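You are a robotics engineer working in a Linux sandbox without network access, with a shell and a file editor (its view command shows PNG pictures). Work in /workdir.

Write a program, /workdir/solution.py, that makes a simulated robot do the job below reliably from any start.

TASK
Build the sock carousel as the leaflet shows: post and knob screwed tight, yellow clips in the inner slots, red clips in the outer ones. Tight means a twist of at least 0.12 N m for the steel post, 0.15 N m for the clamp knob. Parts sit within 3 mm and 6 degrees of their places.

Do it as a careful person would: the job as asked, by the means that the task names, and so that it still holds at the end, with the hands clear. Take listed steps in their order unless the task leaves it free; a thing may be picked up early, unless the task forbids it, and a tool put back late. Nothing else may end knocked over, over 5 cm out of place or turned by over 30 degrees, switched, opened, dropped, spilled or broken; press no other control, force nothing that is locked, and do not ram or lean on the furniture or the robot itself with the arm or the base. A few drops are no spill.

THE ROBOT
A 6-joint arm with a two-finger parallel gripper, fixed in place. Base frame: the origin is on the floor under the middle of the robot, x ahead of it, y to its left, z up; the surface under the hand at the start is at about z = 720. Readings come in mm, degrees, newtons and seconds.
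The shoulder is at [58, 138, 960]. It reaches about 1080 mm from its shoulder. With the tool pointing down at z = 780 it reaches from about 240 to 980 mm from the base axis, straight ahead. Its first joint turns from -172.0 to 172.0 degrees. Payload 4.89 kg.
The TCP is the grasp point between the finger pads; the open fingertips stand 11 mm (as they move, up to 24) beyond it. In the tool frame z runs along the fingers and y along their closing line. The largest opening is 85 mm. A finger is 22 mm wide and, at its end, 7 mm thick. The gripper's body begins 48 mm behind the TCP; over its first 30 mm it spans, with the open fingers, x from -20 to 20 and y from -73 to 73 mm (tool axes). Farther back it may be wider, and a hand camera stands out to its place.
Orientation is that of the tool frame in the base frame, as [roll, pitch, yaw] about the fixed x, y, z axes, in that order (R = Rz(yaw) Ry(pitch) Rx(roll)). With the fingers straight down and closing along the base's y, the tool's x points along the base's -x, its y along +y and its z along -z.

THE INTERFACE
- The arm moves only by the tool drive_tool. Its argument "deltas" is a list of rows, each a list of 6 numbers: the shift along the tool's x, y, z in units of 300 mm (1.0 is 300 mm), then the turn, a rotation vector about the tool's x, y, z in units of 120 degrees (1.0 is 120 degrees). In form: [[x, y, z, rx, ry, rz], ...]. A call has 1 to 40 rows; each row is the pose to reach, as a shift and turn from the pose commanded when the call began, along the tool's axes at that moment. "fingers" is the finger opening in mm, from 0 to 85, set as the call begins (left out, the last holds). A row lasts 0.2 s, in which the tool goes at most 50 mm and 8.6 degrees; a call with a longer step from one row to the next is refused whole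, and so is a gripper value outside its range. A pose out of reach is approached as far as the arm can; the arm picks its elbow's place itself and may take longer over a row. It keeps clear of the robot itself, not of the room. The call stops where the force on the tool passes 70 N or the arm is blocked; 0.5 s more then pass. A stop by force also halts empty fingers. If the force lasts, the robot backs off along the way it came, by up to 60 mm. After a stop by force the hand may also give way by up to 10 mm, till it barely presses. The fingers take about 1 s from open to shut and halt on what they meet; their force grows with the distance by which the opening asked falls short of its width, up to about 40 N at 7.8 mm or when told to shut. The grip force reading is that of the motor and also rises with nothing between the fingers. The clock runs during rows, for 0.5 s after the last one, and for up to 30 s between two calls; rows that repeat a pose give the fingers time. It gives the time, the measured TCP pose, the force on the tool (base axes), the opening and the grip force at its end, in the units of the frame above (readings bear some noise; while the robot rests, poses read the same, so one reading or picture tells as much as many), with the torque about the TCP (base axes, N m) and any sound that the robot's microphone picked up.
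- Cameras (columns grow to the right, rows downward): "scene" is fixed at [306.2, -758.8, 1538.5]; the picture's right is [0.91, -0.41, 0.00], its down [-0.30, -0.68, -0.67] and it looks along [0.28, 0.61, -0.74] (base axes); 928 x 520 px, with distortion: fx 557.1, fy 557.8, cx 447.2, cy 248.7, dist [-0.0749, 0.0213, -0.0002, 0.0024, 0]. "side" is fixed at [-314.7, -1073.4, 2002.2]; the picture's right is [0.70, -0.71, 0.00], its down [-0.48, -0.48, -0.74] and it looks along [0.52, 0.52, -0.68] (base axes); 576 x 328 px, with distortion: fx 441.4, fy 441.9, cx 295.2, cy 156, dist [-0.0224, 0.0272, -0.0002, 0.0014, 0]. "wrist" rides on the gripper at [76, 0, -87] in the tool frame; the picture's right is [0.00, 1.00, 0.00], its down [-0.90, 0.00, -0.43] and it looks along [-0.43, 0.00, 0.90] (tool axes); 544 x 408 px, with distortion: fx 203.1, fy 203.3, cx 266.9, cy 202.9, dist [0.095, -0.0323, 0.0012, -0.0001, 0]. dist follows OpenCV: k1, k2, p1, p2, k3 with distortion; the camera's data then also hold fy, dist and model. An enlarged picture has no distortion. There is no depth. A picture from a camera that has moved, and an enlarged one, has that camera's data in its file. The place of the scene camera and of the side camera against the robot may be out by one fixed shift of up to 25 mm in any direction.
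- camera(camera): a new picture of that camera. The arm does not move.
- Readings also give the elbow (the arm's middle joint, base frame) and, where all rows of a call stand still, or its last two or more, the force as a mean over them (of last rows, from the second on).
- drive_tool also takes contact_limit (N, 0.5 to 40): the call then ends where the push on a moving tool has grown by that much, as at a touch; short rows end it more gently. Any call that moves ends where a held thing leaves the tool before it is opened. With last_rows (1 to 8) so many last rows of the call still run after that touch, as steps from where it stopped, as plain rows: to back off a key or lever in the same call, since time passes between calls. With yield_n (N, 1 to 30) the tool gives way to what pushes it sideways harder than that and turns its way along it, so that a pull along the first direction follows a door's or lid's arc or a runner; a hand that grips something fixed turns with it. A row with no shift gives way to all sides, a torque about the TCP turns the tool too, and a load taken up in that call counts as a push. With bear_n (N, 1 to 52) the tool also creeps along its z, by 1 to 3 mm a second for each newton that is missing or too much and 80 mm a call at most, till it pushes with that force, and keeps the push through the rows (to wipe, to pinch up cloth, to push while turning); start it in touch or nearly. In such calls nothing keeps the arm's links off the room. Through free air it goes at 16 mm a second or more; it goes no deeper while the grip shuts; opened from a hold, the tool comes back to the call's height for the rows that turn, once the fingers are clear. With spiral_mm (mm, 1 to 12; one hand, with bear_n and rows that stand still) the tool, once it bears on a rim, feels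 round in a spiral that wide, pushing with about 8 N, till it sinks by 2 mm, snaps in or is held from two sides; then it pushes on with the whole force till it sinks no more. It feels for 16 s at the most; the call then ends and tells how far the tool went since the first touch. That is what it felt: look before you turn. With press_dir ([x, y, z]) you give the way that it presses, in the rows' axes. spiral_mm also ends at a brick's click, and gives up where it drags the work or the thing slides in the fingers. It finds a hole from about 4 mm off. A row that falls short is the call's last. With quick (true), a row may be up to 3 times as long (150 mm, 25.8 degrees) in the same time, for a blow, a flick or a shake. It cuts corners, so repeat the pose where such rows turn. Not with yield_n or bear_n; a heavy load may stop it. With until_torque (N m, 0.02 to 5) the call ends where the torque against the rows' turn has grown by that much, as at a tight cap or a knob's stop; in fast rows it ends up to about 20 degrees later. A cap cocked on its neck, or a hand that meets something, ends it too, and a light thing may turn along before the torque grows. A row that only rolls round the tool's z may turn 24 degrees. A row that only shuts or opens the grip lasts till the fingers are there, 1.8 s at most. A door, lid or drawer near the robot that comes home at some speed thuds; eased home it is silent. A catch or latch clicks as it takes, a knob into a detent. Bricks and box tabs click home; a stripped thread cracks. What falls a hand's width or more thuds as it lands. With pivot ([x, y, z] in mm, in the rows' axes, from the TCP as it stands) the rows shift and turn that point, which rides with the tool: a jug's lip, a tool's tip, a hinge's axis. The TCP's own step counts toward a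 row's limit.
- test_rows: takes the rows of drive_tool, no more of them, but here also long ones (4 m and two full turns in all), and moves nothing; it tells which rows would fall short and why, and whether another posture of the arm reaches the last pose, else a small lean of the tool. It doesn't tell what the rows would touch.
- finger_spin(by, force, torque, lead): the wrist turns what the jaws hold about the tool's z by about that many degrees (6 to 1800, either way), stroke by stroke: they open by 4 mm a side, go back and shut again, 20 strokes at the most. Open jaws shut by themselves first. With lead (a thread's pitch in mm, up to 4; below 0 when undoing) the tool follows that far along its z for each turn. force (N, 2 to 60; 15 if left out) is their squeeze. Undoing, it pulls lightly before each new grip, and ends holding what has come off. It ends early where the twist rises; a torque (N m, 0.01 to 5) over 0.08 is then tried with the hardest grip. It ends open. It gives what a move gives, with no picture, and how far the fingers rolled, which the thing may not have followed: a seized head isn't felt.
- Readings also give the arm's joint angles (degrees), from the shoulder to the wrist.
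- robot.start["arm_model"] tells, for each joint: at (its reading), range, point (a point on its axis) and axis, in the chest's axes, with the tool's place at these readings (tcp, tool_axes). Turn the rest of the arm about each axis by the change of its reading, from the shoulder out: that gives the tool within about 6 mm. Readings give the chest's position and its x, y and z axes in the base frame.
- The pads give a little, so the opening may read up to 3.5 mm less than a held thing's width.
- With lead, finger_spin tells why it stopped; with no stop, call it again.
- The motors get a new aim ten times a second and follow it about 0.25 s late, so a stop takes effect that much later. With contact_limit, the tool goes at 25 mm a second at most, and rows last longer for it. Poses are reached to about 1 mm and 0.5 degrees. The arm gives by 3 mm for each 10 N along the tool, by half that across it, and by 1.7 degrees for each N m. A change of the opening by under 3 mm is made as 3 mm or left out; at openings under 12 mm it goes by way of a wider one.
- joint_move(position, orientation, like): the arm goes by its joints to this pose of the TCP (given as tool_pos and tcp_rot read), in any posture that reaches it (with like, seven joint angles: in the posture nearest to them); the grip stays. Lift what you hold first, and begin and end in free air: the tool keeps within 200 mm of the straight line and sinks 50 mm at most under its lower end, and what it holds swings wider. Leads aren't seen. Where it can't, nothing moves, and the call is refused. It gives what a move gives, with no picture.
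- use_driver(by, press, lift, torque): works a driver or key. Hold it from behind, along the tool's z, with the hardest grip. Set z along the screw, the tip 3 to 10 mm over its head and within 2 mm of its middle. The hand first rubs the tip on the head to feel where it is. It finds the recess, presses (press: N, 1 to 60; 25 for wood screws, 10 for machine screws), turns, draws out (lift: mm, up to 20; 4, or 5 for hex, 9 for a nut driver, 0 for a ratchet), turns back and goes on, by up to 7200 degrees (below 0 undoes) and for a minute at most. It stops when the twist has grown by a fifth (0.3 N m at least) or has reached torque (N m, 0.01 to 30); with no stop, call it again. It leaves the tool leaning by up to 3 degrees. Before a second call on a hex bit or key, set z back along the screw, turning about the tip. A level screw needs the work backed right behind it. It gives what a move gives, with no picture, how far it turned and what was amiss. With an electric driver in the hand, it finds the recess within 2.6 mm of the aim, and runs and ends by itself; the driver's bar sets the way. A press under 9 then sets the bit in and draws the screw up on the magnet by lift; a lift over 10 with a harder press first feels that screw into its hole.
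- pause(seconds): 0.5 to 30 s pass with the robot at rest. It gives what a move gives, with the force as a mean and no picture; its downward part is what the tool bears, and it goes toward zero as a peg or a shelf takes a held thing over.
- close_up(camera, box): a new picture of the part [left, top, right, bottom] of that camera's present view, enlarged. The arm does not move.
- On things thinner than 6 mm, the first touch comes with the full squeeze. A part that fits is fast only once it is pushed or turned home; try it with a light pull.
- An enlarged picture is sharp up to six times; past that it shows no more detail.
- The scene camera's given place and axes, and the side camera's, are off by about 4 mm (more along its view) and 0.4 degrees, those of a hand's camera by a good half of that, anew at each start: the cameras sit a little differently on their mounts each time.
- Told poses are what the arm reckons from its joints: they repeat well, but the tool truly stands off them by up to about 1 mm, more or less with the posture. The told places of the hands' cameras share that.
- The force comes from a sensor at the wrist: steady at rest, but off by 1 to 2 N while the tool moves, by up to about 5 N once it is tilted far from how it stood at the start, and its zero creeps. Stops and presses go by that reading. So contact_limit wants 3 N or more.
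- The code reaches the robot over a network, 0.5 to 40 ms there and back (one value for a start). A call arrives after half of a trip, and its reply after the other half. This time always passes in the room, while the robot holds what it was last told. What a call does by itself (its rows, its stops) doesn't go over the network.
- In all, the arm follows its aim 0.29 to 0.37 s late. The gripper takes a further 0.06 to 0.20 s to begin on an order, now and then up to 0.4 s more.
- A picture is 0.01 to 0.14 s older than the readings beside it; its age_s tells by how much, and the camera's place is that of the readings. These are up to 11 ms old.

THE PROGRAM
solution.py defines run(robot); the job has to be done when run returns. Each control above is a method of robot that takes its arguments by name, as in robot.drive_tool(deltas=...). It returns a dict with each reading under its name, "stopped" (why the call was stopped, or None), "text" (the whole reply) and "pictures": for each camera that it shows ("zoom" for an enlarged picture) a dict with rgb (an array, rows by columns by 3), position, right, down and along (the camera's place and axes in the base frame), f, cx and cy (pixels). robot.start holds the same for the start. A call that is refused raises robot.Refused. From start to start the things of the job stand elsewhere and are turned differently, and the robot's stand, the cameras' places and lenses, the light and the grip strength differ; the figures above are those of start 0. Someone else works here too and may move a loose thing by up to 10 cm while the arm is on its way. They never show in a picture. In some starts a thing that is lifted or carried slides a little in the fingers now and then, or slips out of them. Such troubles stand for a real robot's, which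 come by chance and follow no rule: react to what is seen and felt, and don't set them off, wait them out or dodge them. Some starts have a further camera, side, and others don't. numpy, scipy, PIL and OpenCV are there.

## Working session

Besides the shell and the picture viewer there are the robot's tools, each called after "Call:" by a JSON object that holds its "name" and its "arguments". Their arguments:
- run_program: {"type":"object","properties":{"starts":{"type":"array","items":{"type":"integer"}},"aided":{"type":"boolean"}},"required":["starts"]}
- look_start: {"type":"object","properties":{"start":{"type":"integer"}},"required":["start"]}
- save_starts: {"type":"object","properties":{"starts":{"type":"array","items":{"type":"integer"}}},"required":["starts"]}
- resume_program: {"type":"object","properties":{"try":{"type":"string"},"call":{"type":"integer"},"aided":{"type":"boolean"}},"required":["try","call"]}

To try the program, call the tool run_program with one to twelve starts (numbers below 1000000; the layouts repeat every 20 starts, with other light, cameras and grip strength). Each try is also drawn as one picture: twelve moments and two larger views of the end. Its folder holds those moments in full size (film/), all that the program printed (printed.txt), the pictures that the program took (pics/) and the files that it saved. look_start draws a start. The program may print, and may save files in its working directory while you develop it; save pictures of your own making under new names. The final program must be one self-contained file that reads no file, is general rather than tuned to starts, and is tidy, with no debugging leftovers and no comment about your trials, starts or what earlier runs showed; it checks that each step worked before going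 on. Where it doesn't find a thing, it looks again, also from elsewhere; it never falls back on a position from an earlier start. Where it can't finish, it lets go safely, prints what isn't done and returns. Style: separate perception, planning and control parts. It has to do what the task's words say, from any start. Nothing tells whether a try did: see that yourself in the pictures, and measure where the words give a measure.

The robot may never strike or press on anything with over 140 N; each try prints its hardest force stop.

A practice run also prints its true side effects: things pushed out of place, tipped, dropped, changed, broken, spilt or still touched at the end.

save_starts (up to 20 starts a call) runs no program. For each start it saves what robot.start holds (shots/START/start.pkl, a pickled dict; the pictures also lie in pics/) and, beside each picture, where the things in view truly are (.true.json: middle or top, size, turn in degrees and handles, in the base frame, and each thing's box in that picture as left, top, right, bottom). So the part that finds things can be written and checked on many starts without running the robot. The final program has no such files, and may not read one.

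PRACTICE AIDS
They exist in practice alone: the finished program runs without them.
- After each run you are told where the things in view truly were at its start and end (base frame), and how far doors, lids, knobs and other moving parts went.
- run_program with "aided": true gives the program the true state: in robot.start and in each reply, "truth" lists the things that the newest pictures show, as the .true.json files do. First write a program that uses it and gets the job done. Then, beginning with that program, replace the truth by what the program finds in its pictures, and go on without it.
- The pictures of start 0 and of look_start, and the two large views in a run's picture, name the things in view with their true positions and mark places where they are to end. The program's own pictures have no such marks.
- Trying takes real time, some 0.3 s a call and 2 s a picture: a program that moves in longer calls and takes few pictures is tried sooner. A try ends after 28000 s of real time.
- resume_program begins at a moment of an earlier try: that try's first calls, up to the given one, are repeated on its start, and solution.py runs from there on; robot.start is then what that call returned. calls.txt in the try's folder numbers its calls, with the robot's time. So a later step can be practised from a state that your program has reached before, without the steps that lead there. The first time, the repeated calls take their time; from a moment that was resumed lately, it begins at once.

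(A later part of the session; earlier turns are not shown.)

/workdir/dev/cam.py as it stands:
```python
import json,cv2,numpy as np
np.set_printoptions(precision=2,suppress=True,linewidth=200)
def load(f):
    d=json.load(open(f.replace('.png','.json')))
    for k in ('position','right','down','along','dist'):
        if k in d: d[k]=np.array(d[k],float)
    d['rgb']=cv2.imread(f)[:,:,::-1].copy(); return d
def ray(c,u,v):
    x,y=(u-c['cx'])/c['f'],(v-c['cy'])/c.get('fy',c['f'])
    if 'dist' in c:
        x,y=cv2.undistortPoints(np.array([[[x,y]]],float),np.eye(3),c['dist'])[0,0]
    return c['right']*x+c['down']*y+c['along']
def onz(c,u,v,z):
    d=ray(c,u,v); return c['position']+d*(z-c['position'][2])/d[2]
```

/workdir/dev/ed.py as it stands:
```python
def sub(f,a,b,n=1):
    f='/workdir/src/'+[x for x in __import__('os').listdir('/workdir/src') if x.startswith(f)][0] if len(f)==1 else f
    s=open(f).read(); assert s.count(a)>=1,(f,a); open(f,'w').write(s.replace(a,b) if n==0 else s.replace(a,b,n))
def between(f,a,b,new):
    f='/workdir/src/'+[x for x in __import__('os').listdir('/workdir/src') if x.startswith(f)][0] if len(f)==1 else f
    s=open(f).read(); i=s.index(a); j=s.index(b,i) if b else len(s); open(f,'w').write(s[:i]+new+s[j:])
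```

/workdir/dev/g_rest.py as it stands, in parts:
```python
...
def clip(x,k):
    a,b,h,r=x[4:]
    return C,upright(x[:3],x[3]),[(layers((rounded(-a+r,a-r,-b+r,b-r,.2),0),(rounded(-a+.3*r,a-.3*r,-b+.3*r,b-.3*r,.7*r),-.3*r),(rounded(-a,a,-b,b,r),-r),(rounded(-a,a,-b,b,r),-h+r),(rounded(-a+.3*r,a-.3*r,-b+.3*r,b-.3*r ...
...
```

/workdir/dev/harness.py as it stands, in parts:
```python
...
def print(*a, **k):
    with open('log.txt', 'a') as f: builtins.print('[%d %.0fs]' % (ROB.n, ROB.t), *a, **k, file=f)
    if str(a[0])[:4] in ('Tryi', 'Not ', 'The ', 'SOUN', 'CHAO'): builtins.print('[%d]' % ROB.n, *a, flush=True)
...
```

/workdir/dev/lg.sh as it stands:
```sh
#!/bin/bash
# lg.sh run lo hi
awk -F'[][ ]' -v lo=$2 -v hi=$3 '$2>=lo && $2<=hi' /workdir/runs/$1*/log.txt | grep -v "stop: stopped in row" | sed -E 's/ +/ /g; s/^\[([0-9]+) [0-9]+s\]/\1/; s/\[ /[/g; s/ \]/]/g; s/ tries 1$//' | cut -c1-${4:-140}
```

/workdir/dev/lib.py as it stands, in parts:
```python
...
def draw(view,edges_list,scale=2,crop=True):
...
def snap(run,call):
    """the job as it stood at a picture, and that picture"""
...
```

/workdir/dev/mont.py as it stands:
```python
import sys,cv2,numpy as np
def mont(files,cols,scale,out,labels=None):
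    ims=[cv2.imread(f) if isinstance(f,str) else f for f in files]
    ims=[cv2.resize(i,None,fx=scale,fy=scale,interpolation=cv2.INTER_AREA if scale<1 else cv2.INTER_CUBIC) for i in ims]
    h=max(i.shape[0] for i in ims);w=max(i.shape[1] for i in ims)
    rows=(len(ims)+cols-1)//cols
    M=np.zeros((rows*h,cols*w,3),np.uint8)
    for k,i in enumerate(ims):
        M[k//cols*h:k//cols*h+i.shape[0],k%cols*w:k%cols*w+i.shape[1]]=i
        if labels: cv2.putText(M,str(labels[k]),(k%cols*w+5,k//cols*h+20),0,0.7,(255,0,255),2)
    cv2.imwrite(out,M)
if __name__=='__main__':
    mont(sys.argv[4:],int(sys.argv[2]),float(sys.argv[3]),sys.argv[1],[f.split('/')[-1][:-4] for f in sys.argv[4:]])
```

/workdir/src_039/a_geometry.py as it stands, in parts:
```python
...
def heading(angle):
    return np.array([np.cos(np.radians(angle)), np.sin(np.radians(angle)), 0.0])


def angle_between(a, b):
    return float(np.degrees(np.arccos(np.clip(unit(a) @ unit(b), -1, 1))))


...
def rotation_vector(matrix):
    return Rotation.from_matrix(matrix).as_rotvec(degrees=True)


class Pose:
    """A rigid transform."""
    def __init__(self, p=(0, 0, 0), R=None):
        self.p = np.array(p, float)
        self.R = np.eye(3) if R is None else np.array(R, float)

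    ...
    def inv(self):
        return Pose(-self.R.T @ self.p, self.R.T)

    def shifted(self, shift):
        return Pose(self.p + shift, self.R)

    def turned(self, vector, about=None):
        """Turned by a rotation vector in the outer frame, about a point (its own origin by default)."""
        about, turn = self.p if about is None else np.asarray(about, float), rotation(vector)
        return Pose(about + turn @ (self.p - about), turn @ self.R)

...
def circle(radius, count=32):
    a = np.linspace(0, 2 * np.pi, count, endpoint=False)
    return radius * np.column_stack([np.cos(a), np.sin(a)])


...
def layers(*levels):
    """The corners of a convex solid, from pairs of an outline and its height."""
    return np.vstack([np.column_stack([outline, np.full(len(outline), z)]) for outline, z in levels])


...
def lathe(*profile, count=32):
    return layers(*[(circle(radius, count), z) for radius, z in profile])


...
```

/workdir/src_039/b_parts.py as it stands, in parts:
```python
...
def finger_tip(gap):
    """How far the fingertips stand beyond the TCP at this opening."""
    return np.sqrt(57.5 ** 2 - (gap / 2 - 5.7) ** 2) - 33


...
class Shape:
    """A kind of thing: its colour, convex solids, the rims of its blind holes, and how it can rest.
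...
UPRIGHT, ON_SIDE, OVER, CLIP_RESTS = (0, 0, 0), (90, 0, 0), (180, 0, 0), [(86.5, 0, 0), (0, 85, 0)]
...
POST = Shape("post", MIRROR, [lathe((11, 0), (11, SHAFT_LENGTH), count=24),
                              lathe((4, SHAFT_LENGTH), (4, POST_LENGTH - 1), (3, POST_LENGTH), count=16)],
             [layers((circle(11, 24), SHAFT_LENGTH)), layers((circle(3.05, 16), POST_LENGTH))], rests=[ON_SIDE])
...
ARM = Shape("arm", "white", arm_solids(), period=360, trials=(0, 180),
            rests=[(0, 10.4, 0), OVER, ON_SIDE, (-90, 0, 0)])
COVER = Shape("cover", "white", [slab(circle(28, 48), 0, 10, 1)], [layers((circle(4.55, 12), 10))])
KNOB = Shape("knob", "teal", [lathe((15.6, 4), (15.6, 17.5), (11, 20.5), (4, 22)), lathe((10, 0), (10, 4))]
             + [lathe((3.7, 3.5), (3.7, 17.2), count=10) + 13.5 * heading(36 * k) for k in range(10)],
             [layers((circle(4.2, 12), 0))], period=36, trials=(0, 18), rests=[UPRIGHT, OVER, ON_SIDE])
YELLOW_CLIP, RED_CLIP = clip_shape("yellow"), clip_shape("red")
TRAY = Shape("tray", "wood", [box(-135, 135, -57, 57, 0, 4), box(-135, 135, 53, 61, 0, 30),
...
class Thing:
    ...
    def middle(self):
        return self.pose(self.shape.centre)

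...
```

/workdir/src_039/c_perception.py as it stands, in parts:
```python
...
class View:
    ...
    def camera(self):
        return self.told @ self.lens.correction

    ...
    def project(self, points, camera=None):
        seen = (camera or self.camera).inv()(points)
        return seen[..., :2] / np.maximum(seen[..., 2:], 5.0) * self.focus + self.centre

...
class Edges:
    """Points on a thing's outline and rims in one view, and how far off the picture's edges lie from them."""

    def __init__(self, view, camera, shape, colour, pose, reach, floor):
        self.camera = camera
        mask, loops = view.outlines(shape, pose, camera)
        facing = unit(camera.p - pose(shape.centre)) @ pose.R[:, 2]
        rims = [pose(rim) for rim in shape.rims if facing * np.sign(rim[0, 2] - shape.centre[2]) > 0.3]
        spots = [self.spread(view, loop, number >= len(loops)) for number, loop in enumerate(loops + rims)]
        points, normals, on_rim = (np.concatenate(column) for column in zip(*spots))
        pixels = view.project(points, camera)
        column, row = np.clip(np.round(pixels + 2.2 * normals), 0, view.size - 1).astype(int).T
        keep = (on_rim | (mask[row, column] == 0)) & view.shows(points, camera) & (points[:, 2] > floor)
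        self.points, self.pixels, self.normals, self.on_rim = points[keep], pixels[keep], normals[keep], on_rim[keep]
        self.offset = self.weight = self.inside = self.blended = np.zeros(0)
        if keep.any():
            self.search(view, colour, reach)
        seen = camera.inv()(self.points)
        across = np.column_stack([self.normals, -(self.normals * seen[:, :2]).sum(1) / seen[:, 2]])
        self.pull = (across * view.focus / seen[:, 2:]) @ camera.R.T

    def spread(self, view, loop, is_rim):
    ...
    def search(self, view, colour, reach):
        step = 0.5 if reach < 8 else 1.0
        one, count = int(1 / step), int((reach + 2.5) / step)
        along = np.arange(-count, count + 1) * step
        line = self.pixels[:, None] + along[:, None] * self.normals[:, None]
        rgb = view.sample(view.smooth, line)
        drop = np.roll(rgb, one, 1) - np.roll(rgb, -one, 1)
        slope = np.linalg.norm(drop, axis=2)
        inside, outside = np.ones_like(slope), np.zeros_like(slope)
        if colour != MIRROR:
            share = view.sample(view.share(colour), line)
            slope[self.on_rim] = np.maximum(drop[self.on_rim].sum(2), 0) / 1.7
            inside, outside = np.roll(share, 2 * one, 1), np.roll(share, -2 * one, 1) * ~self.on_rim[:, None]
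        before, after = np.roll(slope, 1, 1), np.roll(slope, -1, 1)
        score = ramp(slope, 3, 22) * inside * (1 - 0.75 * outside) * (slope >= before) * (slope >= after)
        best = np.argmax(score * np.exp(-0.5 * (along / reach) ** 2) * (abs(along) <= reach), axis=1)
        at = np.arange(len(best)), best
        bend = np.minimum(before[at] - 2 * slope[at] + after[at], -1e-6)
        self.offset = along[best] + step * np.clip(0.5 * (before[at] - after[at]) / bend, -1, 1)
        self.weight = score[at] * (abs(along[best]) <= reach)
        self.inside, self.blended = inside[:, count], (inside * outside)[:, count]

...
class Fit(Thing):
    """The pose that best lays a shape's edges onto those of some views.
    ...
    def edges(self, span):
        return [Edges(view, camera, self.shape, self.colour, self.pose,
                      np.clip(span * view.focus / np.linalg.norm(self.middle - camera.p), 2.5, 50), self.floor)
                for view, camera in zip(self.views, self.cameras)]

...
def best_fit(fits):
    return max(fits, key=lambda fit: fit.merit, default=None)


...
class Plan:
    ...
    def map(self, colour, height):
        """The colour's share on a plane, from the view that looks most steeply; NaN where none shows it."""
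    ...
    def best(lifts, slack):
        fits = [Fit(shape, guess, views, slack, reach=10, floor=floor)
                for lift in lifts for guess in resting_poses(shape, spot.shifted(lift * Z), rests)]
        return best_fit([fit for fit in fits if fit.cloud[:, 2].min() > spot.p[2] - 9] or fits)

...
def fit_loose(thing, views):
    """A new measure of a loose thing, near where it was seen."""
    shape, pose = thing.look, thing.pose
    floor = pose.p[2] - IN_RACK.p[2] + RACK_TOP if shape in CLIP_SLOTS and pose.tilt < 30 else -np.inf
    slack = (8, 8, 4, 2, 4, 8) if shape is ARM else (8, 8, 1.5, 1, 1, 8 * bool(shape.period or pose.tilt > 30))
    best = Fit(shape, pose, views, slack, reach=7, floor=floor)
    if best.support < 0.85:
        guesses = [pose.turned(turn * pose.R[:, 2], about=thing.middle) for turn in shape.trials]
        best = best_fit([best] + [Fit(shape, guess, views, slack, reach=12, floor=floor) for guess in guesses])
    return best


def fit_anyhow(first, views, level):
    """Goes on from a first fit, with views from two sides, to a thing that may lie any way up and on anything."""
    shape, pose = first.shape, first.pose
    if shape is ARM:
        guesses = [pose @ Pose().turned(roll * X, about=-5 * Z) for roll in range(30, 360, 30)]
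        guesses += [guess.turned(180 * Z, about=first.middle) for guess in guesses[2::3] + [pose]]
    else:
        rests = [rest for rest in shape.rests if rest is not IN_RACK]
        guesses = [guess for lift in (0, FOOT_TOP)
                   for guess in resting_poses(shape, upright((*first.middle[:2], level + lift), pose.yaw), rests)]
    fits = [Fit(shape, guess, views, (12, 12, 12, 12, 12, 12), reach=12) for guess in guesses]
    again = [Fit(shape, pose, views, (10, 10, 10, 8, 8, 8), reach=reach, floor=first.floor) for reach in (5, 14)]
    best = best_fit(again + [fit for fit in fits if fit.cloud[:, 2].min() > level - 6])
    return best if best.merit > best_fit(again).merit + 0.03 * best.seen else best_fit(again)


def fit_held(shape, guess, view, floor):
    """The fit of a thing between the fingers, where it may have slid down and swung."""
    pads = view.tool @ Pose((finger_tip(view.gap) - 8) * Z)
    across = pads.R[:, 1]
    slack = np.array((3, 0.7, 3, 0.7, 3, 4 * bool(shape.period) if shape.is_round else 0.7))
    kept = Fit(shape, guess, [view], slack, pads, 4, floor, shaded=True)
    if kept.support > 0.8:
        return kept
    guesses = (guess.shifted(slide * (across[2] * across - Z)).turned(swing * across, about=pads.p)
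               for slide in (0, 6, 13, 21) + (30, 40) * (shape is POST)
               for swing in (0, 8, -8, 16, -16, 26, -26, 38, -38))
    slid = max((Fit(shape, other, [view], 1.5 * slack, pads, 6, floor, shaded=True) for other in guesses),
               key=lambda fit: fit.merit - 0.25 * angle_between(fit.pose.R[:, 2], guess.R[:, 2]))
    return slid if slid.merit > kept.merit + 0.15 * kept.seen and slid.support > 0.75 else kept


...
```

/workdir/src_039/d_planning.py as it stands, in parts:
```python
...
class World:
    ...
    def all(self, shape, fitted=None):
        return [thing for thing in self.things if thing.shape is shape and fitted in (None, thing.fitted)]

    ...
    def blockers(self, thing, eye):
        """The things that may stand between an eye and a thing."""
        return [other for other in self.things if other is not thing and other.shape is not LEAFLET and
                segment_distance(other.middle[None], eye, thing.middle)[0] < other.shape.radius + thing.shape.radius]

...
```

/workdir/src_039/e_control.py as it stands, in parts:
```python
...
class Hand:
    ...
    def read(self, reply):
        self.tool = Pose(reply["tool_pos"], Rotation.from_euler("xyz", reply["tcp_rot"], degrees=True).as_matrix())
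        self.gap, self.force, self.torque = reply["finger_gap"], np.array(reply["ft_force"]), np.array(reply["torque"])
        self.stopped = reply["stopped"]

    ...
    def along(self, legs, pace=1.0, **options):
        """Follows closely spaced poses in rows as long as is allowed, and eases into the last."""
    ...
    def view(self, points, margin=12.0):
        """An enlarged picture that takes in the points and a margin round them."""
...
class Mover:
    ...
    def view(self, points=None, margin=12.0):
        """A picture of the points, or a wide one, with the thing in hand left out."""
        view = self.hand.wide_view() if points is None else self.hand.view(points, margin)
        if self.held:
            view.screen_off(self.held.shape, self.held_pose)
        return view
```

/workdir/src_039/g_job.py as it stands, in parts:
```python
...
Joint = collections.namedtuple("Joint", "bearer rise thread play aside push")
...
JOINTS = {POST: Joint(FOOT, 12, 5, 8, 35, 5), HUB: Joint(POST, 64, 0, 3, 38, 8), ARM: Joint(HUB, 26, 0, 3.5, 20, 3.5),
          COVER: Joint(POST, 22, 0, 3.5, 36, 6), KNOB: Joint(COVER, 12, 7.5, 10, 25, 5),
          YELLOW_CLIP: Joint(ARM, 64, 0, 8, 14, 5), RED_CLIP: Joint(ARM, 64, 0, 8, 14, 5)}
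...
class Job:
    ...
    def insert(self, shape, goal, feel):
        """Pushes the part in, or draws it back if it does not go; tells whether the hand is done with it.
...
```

View /tmp/m.png

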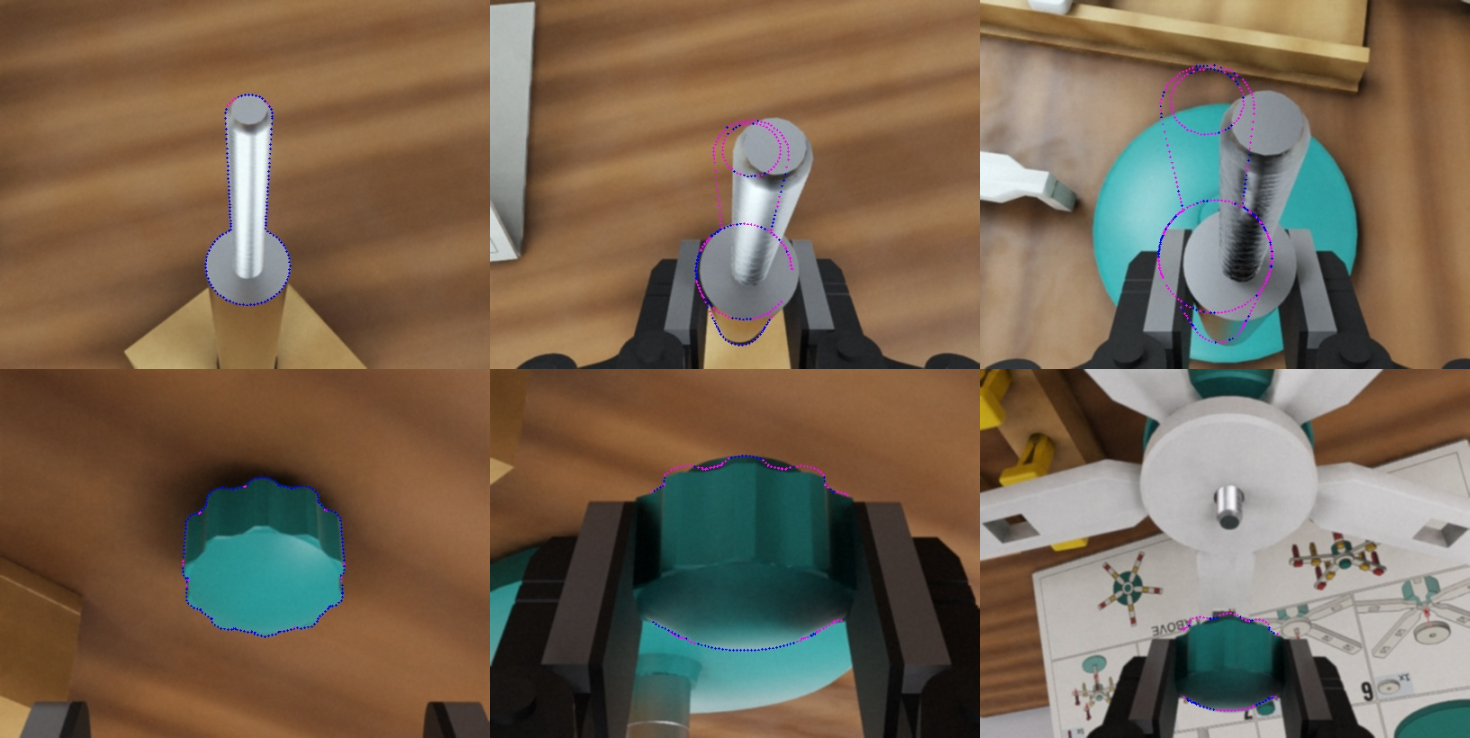

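```bash
cd /workdir && cat > /tmp/tk2.py <<'E'
exec(open('/workdir/dev/lib.py').read())
ims=[]
for run,c in (('039_start181',251),('031_start145',256)):
    job,v=snap(run,c); m=job.mover
    f=fit_held(KNOB,m.held_pose,v,-np.inf)
    print(f.support,angle_between(v.camera.p-f.middle,f.pose.R[:,2]), m.in_hand.p, (v.tool.inv()@f.pose).p)
    v.smooth=255*(np.clip(v.smooth,0,255)/255)**0.6
    ims.append(draw(v,f.found,3.3))
H=max(i.shape[0] for i in ims)
cv2.imwrite('/tmp/n.png',np.hstack([np.pad(i,((0,H-i.shape[0]),(0,4),(0,0))) for i in ims]))
E
python /tmp/tk2.py; grep -l "knob.*tilt \(8\|9\|17\|18\)" runs/*/log.txt | head
```

```text
0.5206218056487685 62.69986111171954 [ 5.5 -0.  31. ] [ 4.37 -0.69 34.25]
0.5442018731300977 63.16889066725905 [ 5.5  0.  31. ] [ 4.47  1.39 32.65]
runs/021_start60/log.txt
runs/021_start63/log.txt
runs/021_start76/log.txt
runs/030_start120/log.txt
```

View /tmp/n.png

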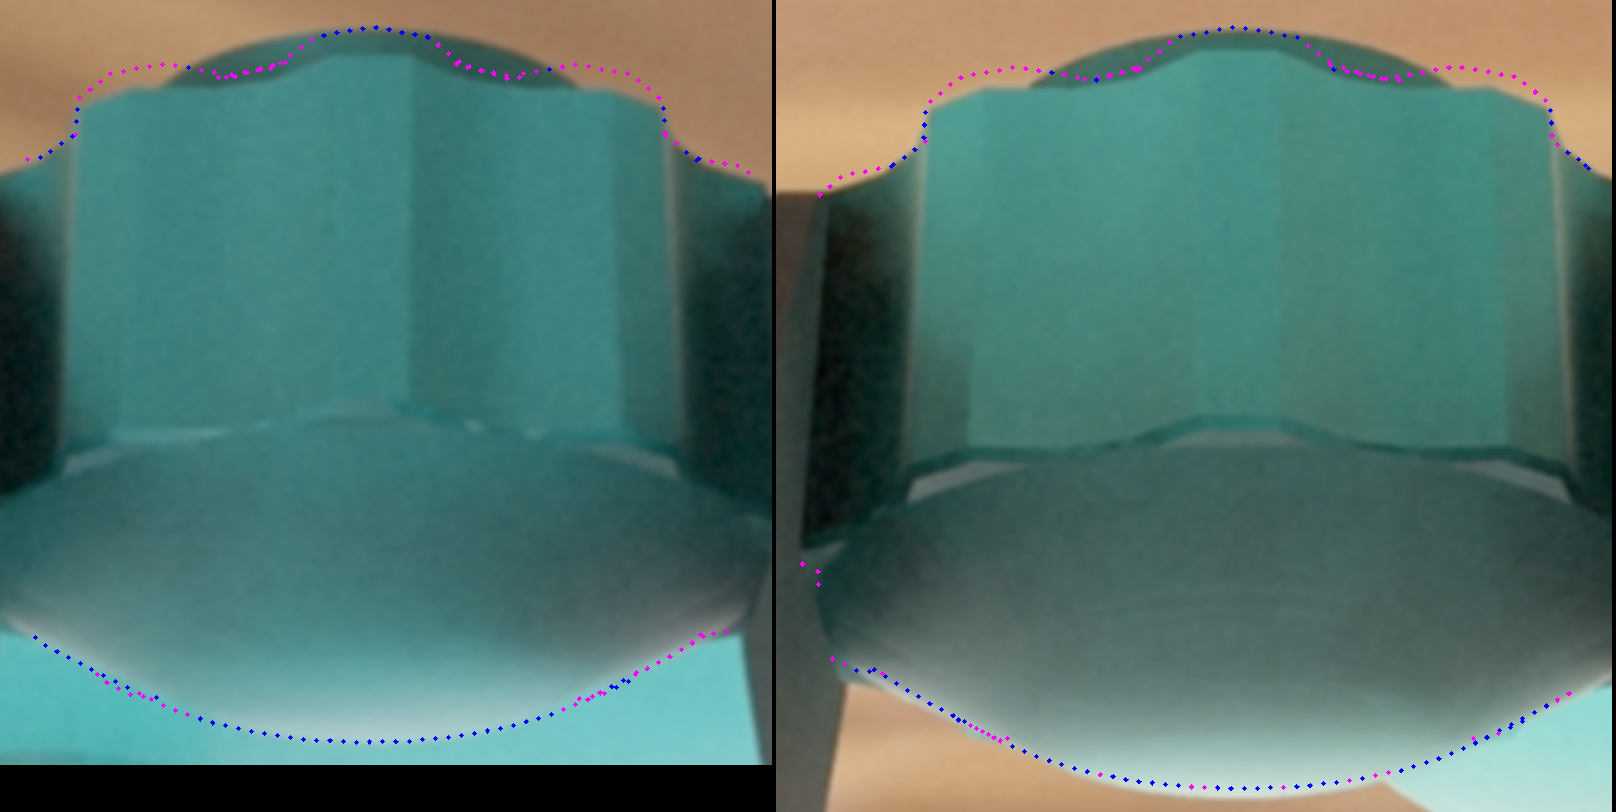

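```bash
cd /workdir && cat > /tmp/tk3.py <<'E'
exec(open('/workdir/dev/lib.py').read())
import re
data=[]
for d in sorted(glob.glob('/workdir/runs/02[67]_*')+glob.glob('/workdir/runs/03[0179]_*')):
    run=d.split('/')[-1]; last=-9
    for l in open(d+'/log.txt'):
        if 'held knob sup' in l:
            c=int(l[1:].split()[0]); first=c>last+6; last=c
            if not first: continue
            try: job,v=snap(run,c)
            except Exception: continue
            g=job.mover.held_pose; a=angle_between(v.camera.p-g(KNOB.centre),g.R[:,2])
            data.append((g,v,a))
A=np.array([x[2] for x in data]); print(np.sort(A).round())
data=[x for x in data if x[2]>42]+[x for x in data if x[2]<=42][::5]
A=np.array([x[2] for x in data]); W=np.where(A>55,3,1.)
def knob(rc=10,lo=4,core=15.6,rib=3.7,out=17.2,hi=17.2,d1=20.5,top=22,r1=11,rlo=0):
    return Shape("knob","teal",[lathe((core,lo),(core,hi+.3),(r1,d1),(4,top)),lathe((rc,0),(rc,lo+.5))]+[lathe((rib,lo+rlo),(rib,hi),count=10)+(out-rib)*heading(36*k) for k in range(10)],[layers((circle(4.2,12),0))],period=36)
def score(**k):
    K=knob(**k); s=[];sh=[]
    for g,v,a in data:
        pads=v.tool@Pose((finger_tip(v.gap)-8)*Z)
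        f=Fit(K,g,[v],np.array((3,.7,3,.7,3,4)),pads,4,shaded=True); s.append(f.support); sh.append((g.inv()@f.pose).p[2])
    return np.average(s,weights=W),np.min(s),np.mean(sh),np.array(s)[A>55].round(2)
print(len(data),score(rlo=-.5))
P=dict(rc=12.5,lo=5,core=15.6,rib=3.7,out=17.2,hi=17.6,d1=20.7,top=22,r1=11); best=score(**P); print(best)
for step in (0.6,0.3,0.3):
    for k in P:
        for sgn in (1,-1):
            moved=False
            while True:
                Q=dict(P); Q[k]=round(Q[k]+sgn*step*(2 if k in('rc','rib','r1') else .5 if k in ('core','out') else 1),2); r=score(**Q)
                if r[0]>best[0]+0.001: P,best,moved=Q,r,True
                else: break
            if moved: break
    print(P,best,flush=True)
E
time python /tmp/tk3.py
```

```text
[35. 35. 35. 35. 35. 35. 35. 35. 35. 35. 35. 35. 35. 35. 35. 35. 35. 35. 35. 35. 35. 36. 36. 36. 36. 36. 36. 36. 36. 36. 36. 36. 36. 36. 36. 36. 36. 36. 36. 36. 36. 36. 36. 36. 36. 36. 36. 36. 36.
 36. 36. 36. 36. 36. 36. 36. 36. 36. 36. 36. 36. 36. 36. 36. 36. 37. 37. 37. 37. 37. 37. 37. 37. 37. 37. 37. 37. 37. 37. 37. 37. 37. 37. 37. 38. 49. 50. 50. 63. 65. 66.]
23 (np.float64(0.7329774392215169), np.float64(0.5203935811702187), np.float64(-0.3731744584609052), array([0.52, 0.55, 0.61]))
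(np.float64(0.7340060591923178), np.float64(0.5431977159795552), np.float64(-0.1640659518003086), array([0.62, 0.71, 0.7 ]))
{'rc': 11.3, 'lo': 4.4, 'core': 15.6, 'rib': 3.7, 'out': 17.2, 'hi': 18.2, 'd1': 21.3, 'top': 22, 'r1': 11} (np.float64(0.8338578855301771), np.float64(0.6821601633527136), np.float64(-1.5764673090750223), array([0.73, 0.81, 0.83]))
{'rc': 11.3, 'lo': 4.4, 'core': 15.6, 'rib': 3.7, 'out': 17.2, 'hi': 18.2, 'd1': 21.3, 'top': 22, 'r1': 11} (np.float64(0.8338578855301771), np.float64(0.6821601633527136), np.float64(-1.5764673090750223), array([0.73, 0.81, 0.83]))
{'rc': 11.3, 'lo': 4.4, 'core': 15.6, 'rib': 3.7, 'out': 17.2, 'hi': 18.2, 'd1': 21.3, 'top': 22, 'r1': 11} (np.float64(0.8338578855301771), np.float64(0.6821601633527136), np.float64(-1.5764673090750223), array([0.73, 0.81, 0.83]))
real	0m27.391s
user	0m27.229s
sys	0m0.238s
```

```bash
cd /workdir && cat > /tmp/tk4.py <<'E'
exec(open('/workdir/dev/lib.py').read())
exec(open('/tmp/tk3.py').read().split("def knob")[1].split("def score")[0].join(["def knob",""]))
data=[]
for d in sorted(glob.glob('/workdir/runs/03[179]_*')):
    run=d.split('/')[-1]; L=[l for l in open(d+'/log.txt') if ' knob sup' in l]
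    for a,b,c in zip(L,L[1:],L[2:]):
        if 'loose' in a and 'anyhow' in b and 'held' in c:
            n=[int(l[1:].split()[0]) for l in (a,b,c)]
            job,v1=snap(run,n[0]); v2=snap(run,n[1])[1]; j3,v3=snap(run,n[2])
            data.append((job.world.all(KNOB)[0].pose,job.world.level,[v2,v1],j3.mover.held_pose,v3))
for P in (dict(rlo=-.5),dict(rc=11.3,lo=4.4,hi=18.2,d1=21.3),dict(rc=11.3,lo=4.4,hi=18.2,d1=21.3,out=17.4,core=15.8),dict(rc=11.5,lo=4.7,hi=18.2,d1=21.3,top=22.5,out=17.4,core=15.8),dict(rc=12,lo=5,hi=18.2,d1=21.3,top=22.5,out=17.5,core=15.8)):
    K=knob(**P); R=[]
    for p,level,vs,g,v in data:
        f=best_fit([Fit(K,p.turned(t*Z),vs,(5,5,5,1,1,8),reach=5) for t in (0,18)])
        pads=v.tool@Pose((finger_tip(v.gap)-8)*Z)
        h=Fit(K,g,[v],np.array((3,.7,3,.7,3,4)),pads,4,shaded=True)
        R.append((f.support,f.pose.p[2]-level,h.support,(g.inv()@h.pose).p[2]))
    print(P,len(R),np.mean(R,0),np.std(R,0),np.min(R,0)[[0,2]])
E
python /tmp/tk4.py
```

```text
{'rlo': -0.5} 48 [ 0.91  1.42  0.81 -0.22] [0.03 0.31 0.09 0.5 ] [0.8  0.52]
{'rc': 11.3, 'lo': 4.4, 'hi': 18.2, 'd1': 21.3} 48 [ 0.92  0.18  0.85 -1.49] [0.03 0.31 0.06 0.4 ] [0.81 0.68]
{'rc': 11.3, 'lo': 4.4, 'hi': 18.2, 'd1': 21.3, 'out': 17.4, 'core': 15.8} 48 [ 0.92 -1.33  0.85 -2.47] [0.03 0.34 0.07 0.39] [0.79 0.63]
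{'rc': 11.5, 'lo': 4.7, 'hi': 18.2, 'd1': 21.3, 'top': 22.5, 'out': 17.4, 'core': 15.8} 48 [ 0.91 -1.07  0.84 -2.23] [0.03 0.33 0.07 0.39] [0.79 0.63]
{'rc': 12, 'lo': 5, 'hi': 18.2, 'd1': 21.3, 'top': 22.5, 'out': 17.5, 'core': 15.8} 48 [ 0.84 -1.15  0.78 -2.11] [0.03 0.32 0.07 0.42] [0.73 0.56]
```

```bash
cd /workdir && cat > /tmp/ks.py <<'E'
import glob,re,sys
R=[]
for d in sorted(sum((glob.glob('/workdir/runs/'+p) for p in sys.argv[1:]),[])):
    L=open(d+'/log.txt').read().split('\n')
    for i,l in enumerate(L):
        if 'held knob sup' in l and 'fitted cover' in L[i+1]:
            rest=[x for x in L[i+2:i+8] if 'stop:' not in x]
            m=re.search(r'move err \[([^\]]*)\]',rest[0])
            if m:
                sp=[re.search(r'SPIRAL \[([^\]]*)\]',x) for x in rest[1:3]]; sp=[s.group(1).split()[2] for s in sp if s]
                R.append((round(float(m.group(1).split()[2])-2,1),*sp))
print(sorted(R))
E
python /tmp/ks.py '02[67]_*' '03[0179]_*'
```

```text
[(7.6,), (7.8,), (8.3,), (8.3,), (8.4,), (8.4,), (8.6,), (8.6,), (8.6,), (8.7,), (8.8,), (8.8,), (8.8,), (8.8,), (8.8,), (8.8,), (8.8,), (8.8,), (8.8,), (8.8,), (8.9,), (8.9,), (8.9,), (8.9,), (8.9,), (8.9,), (8.9,), (8.9,), (8.9,), (8.9, '-2.'), (9.0,), (9.0,), (9.0,), (9.0,), (9.0,), (9.0,), (9.1,), (9.1,), (9.1,), (9.1,), (9.1,), (9.1,), (9.1,), (9.1,), (9.1,), (9.1,), (9.2,), (9.2,), (9.2,), (9.2,), (9.3,), (9.3,), (9.4,), (9.4,), (9.4,), (10.4, '-0.8'), (10.4, '-3.'), (10.5, '-3.3'), (11.2, '-3.9'), (11.5, '-2.8')]
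```

```bash
cd /workdir && python - <<'E'
exec(open('/workdir/dev/ed.py').read())
between('b','KNOB = Shape(','YELLOW_CLIP, RED_CLIP','''KNOB = Shape("knob", "teal", [lathe((15.6, 4.4), (15.6, 18.5), (11, 21.3), (4, 22)), lathe((11.3, 0), (11.3, 5))]
             + [lathe((3.7, 4.4), (3.7, 18.2), count=10) + 13.5 * heading(36 * k) for k in range(10)],
             [layers((circle(4.2, 12), 0))], period=36, trials=(0, 18), rests=[UPRIGHT, OVER, ON_SIDE])
''')
sub('g','KNOB: Joint(COVER, 12, 7.5, 10, 25, 5)','KNOB: Joint(COVER, 12, 7.5, 9, 25, 5)')
sub('c','def __init__(self, view, camera, shape, colour, pose, reach, floor):','def __init__(self, view, camera, shape, colour, pose, span, floor):')
sub('c','''        if keep.any():
            self.search(view, colour, reach)
        seen = camera.inv()(self.points)
''','''        seen = camera.inv()(self.points)
        if keep.any():
            self.search(view, colour, np.clip(span * view.focus / np.linalg.norm(seen, axis=1, keepdims=True), 2.5, 50))
''')
sub('c','''        step = 0.5 if reach < 8 else 1.0
        one, count = int(1 / step), int((reach + 2.5) / step)
''','''        """Finds the likeliest edge of the colour along each normal, within a reach in pixels."""
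        step = 0.5 if reach.max() < 8 else 1.0
        one, count = int(1 / step), int((reach.max() + 2.5) / step)
''')
sub('c','(abs(along[best]) <= reach)','(abs(along[best]) <= reach[:, 0])')
sub('c','''        return [Edges(view, camera, self.shape, self.colour, self.pose,
                      np.clip(span * view.focus / np.linalg.norm(self.middle - camera.p), 2.5, 50), self.floor)
''','''        return [Edges(view, camera, self.shape, self.colour, self.pose, span, self.floor)
''')
sub('c','''    again = [Fit(shape, pose, views, (10, 10, 10, 8, 8, 8), reach=reach, floor=first.floor) for reach in (5, 14)]
''','''    again = [Fit(shape, pose, views, np.repeat(slack, 3), reach=reach, floor=first.floor)
             for slack, reach in (((2, 1), 1), ((10, 8), 5), ((10, 8), 14))]
''')
E
cat > /tmp/t171.py <<'E'
exec(open('/workdir/dev/lib.py').read())
for run,c in (('039_start171',51),('039_start171',53),('039_start171',79),('037_start158',51),('037_start159',54),('039_start181',251),('039_start181',253)):
    job,v=snap(run,c); m=job.mover
    g=m.held_pose if m.held.shape is not POST or run!='039_start171' else v.tool@snap(run,51)[0].mover.in_hand
    f=fit_held(m.held.shape,g,v,-np.inf); d=g.inv()@f.pose
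    print(run,c,round(f.support,2),f.seen,d.p,rotation_vector(d.R))
job,v1=snap('039_start173',198); v2=snap('039_start173',200)[1]; th=job.world.all(COVER)[0]
f=fit_loose(th,[v1]); print(f.support,Fit(COVER,f.pose,[v1],(8,8,1.5,1,1,0),reach=7,shaded=True).support); f=fit_anyhow(f,[v2,v1],job.world.level); print(f.support,f.pose.p,f.pose.tilt)
E
python /tmp/t171.py
```

```text
039_start171 51 0.82 264 [-0.87 -0.89 -0.3 ] [0.76 0.02 0.73]
039_start171 53 0.31 320 [-1.94  1.67  0.22] [0.36 1.18 0.05]
039_start171 79 0.81 268 [ 3.4  -4.45 -0.57] [-0.8  -2.98  0.09]
037_start158 51 0.87 310 [-0.06  1.25  0.49] [-0.18  0.26 -0.25]
037_start159 54 0.92 149 [ -1.08   1.39 -38.22] [0.6  0.19 0.  ]
039_start181 251 0.81 133 [ 1.64  0.33 -2.51] [-0.83  0.88  0.37]
039_start181 253 0.85 75 [ 0.98  1.64 -1.33] [-1.15  1.61  0.27]
0.7637183671844151 0.9669452436338379
0.7126980085395782 [818.36  19.5  718.61] 0.18897403199361046
```

```bash
cd /workdir && cat > /tmp/tc.py <<'E'
exec(open('/workdir/dev/lib.py').read())
import multiprocessing as mp
def work(d):
    run=d.split('/')[-1]; out=[]
    for l in open(d+'/log.txt'):
        for shape in (COVER,ARM,YELLOW_CLIP):
            if f'loose {shape.name} sup' in l:
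                c=int(l[1:].split()[0])
                job,v=snap(run,c); w=job.world
                th=min(w.all(shape,fitted=False),key=lambda t:np.linalg.norm(v.project(t.middle)-v.size/2))
                v.blockers=w.blockers(th,v.told.p)
                a=fit_loose(th,[v]); 
                slack = (8, 8, 4, 2, 4, 8) if shape is ARM else (8, 8, 1.5, 1, 1, 8 * bool(shape.period))
                b=Fit(shape,th.pose,[v],slack,reach=7,floor=a.floor,shaded=True)
                out.append((shape.name,run,c,a.support,b.support,np.linalg.norm(a.middle-b.middle),float(l.split('sup ')[1].split()[0])))
    return out
with mp.Pool(2) as p: R=sum(p.map(work,sorted(glob.glob('/workdir/runs/03[179]_*'))),[])
for n in ('cover','arm','yellow clip'):
    X=[r for r in R if r[0]==n]; A=np.array([r[3:] for r in X])
    print(n,len(X),'plain',np.percentile(A[:,0],[0,2,10,50]),'shaded',np.percentile(A[:,1],[0,2,10,50]),'diff',np.percentile(A[:,2],[50,90,100]),'logged',np.percentile(A[:,3],[0,2,10,50]))
    for r in X:
        if min(r[3:5])<0.7 or r[5]>2: print('   ',r[1:3],np.round(r[3:],2))
E
time python /tmp/tc.py
```

```text
cover 55 plain [0.75 0.76 0.77 0.99] shaded [0.9  0.91 0.96 0.99] diff [0.01 0.14 0.25] logged [0.75 0.76 0.77 0.99]
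arm 223 plain [0.4  0.84 0.92 0.97] shaded [0.43 0.89 0.95 0.99] diff [0.07 0.21 2.81] logged [0.4  0.84 0.92 0.97]
    ('031_start141', 264) [0.89 0.99 2.44 0.96]
    ('037_start169', 274) [0.4  0.43 2.13 0.4 ]
    ('039_start181', 163) [0.87 0.99 2.81 0.87]
yellow clip 183 plain [0.   0.6  0.87 0.93] shaded [0.   0.59 0.88 0.94] diff [0.04 0.32 4.84] logged [0.   0.61 0.87 0.93]
    ('031_start140', 348) [0. 0. 0. 0.]
    ('031_start151', 334) [0.6  0.61 0.04 0.6 ]
    ('037_start153', 342) [0.6  0.59 0.17 0.61]
    ('037_start158', 428) [0.54 0.54 0.43 0.56]
    ('039_start171', 431) [0.85 0.59 4.84 0.87]
    ('039_start176', 409) [0.29 0.16 4.24 0.29]
    ('039_start178', 301) [0.67 0.71 0.06 0.67]
real	0m14.436s
user	0m24.101s
sys	0m1.820s
```

```bash
cd /workdir && python - <<'E'
exec(open('/workdir/dev/ed.py').read())
sub('c','''    best = Fit(shape, pose, views, slack, reach=7, floor=floor)
    if best.support < 0.85:
        guesses = [pose.turned(turn * pose.R[:, 2], about=thing.middle) for turn in shape.trials]
        best = best_fit([best] + [Fit(shape, guess, views, slack, reach=12, floor=floor) for guess in guesses])
''','''    measure = functools.partial(Fit, shape, views=views, slack=slack, floor=floor, shaded=shape is COVER)
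    best = measure(pose, reach=7)
    if best.support < 0.85:
        guesses = [pose.turned(turn * pose.R[:, 2], about=thing.middle) for turn in shape.trials]
        best = best_fit([best] + [measure(guess, reach=12) for guess in guesses])
''')
sub('c','''    guesses = (guess.shifted(slide * (across[2] * across - Z)).turned(swing * across, about=pads.p)
               for slide in (0, 6, 13, 21) + (30, 40) * (shape is POST)
               for swing in (0, 8, -8, 16, -16, 26, -26, 38, -38))
''','''    guesses = [guess.shifted(slide * (across[2] * across - Z)).turned(swing * across, about=pads.p)
               for slide in (0, 6, 13, 21) + (30, 40) * (shape is POST)
               for swing in (0, 8, -8, 16, -16, 26, -26, 38, -38)]
    guesses += [guess.shifted(aside * across) for aside in (-2, 2)]
''')
sub('c','where it may have slid down and swung.','where it may have slid down, swung or sit off the middle.')
E
python /tmp/t171.py; for x in "039_start176 409" "037_start158 428" "031_start151 334"; do set -- $x; dev/lg.sh $1 $(($2-2)) $(($2+4)) 150; done; python - <<'E'
import sys,glob
sys.path.insert(0,'/workdir/dev')
from mont import mont
mont([glob.glob('/workdir/runs/%s/o%04d_*'%x)[0] for x in (('039_start176',409),('037_start158',428),('031_start151',334))],3,0.9,'/tmp/m.png')
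E
```

```text
039_start171 51 0.82 264 [-0.87 -0.89 -0.3 ] [0.76 0.02 0.73]
039_start171 53 0.81 299 [-2.85 -2.14  0.09] [0.65 0.35 0.54]
039_start171 79 0.81 268 [ 3.4  -4.45 -0.57] [-0.8  -2.98  0.09]
037_start158 51 0.87 310 [-0.06  1.25  0.49] [-0.18  0.26 -0.25]
037_start159 54 0.92 149 [ -1.08   1.39 -38.22] [0.6  0.19 0.  ]
039_start181 251 0.81 133 [ 1.64  0.33 -2.51] [-0.83  0.88  0.37]
039_start181 253 0.85 75 [ 0.98  1.64 -1.33] [-1.15  1.61  0.27]
0.9669453057513658 0.9669453057513658
0.7126972858262708 [818.36  19.49 718.61] 0.16751128451812125
407 fitted yellow clip sup 0.96 n103 shift [-0.2 0.1 -0.9] turn [-0.2 -0.6 0.1]
407 STEP fit the yellow clip
407 route yellow clip [441.4 -305.1 808.9] yaw 92.2 tilt 4.8 cost 1.4 at [0. 0. 26.] lean 5/1 j6 31/64 open 32 0.1s
409 loose yellow clip sup 0.29 n116 shift [-1.6 6.3 -0.] turn [-6.8 -2. 90.4] tries 5
411 anyhow yellow clip sup 0.93 n191 shift [4.4 -5.1 -18.7] turn [-5. 2.5 89.5] tries 22
411 route yellow clip [446.2 -302.8 790.3] yaw -87.7 tilt 0.8 cost 1.2 at [0. 0. 26.] lean 1/1 j6 34/64 open 32 0.1s
413 loose yellow clip sup 0.94 n122 shift [-0.1 0.4 0.3] turn [0.2 0.1 -0.2]
426 fitted yellow clip sup 0.97 n102 shift [0.9 -0.6 -1.] turn [0.2 0.4 0.6]
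426 STEP fit the yellow clip
426 route yellow clip [890.6 -362.7 789.9] yaw -86.1 tilt 10.7 cost 2.0 at [0. 0. 26.] lean 11/0 j6 53/-42 open 32 0.1s
428 loose yellow clip sup 0.56 n113 shift [-0.9 1.4 0.4] turn [-0.1 0.5 4.3] tries 5
430 anyhow yellow clip sup 0.94 n234 shift [-5.4 1. -1.2] turn [2.9 9.8 -1.9] tries 22
430 route yellow clip [888.9 -361.8 789.5] yaw -83.4 tilt 0.0 cost 3.5 at [-4. 0. 30.] lean 10/10 j6 53/-45 open 32 0.2s
432 loose yellow clip sup 0.90 n133 shift [0. 0.7 0.9] turn [0.2 0. -0.]
332 fitted yellow clip sup 0.97 n101 shift [0.7 -0. -0.2] turn [1.4 0.2 -0.3]
332 STEP fit the yellow clip
332 route yellow clip [871.6 -417. 789.9] yaw 87.3 tilt 10.4 cost 2.6 at [0. 0. 26.] lean 10/0 j6 57/-69 open 32 0.1s
334 loose yellow clip sup 0.60 n124 shift [-0.8 1.8 0.6] turn [0. 0.3 0.8] tries 5
336 anyhow yellow clip sup 0.91 n239 shift [-4.4 2.8 -1.1] turn [6.1 7.8 -1.2] tries 22
336 route yellow clip [870.1 -415.1 789.9] yaw 87.3 tilt 0.3 cost 4.3 at [4. -0. 30.] lean 10/10 j6 59/-73 open 32 0.1s
338 loose yellow clip sup 0.96 n130 shift [-0.2 -0.2 -0.3] turn [-0.1 0.1 -0.5]
```

```bash
cd /workdir && awk 'length>120' src/*.py | head; wc -l src/*.py; cat build.sh; ./build.sh dev && python -c "import ast;ast.parse(open('solution.py').read())" && wc -l solution.py; ls runs | tail -5
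```

```text
   173 src/a_geometry.py
   168 src/b_parts.py
   464 src/c_perception.py
   571 src/d_planning.py
   184 src/e_control.py
   291 src/f_scout.py
   365 src/g_job.py
  2216 total
#!/bin/bash
# build.sh final | build.sh dev [resume.pkl] [stop-text] [experiment.py]
cd /workdir
if [ "$1" = final ]; then cat src/*.py > solution.py
else { cat src/*.py dev/harness.py; echo "RESUME='${2:+/workdir/$2}'; STOP='$3'; EXPERIMENT=None"; [ -n "$4" ] && cat "$4"; } > solution.py; fi
python3 -m py_compile solution.py && wc -l solution.py
2387 solution.py
2387 solution.py
039_start177
039_start178
039_start179
039_start180
039_start181
```

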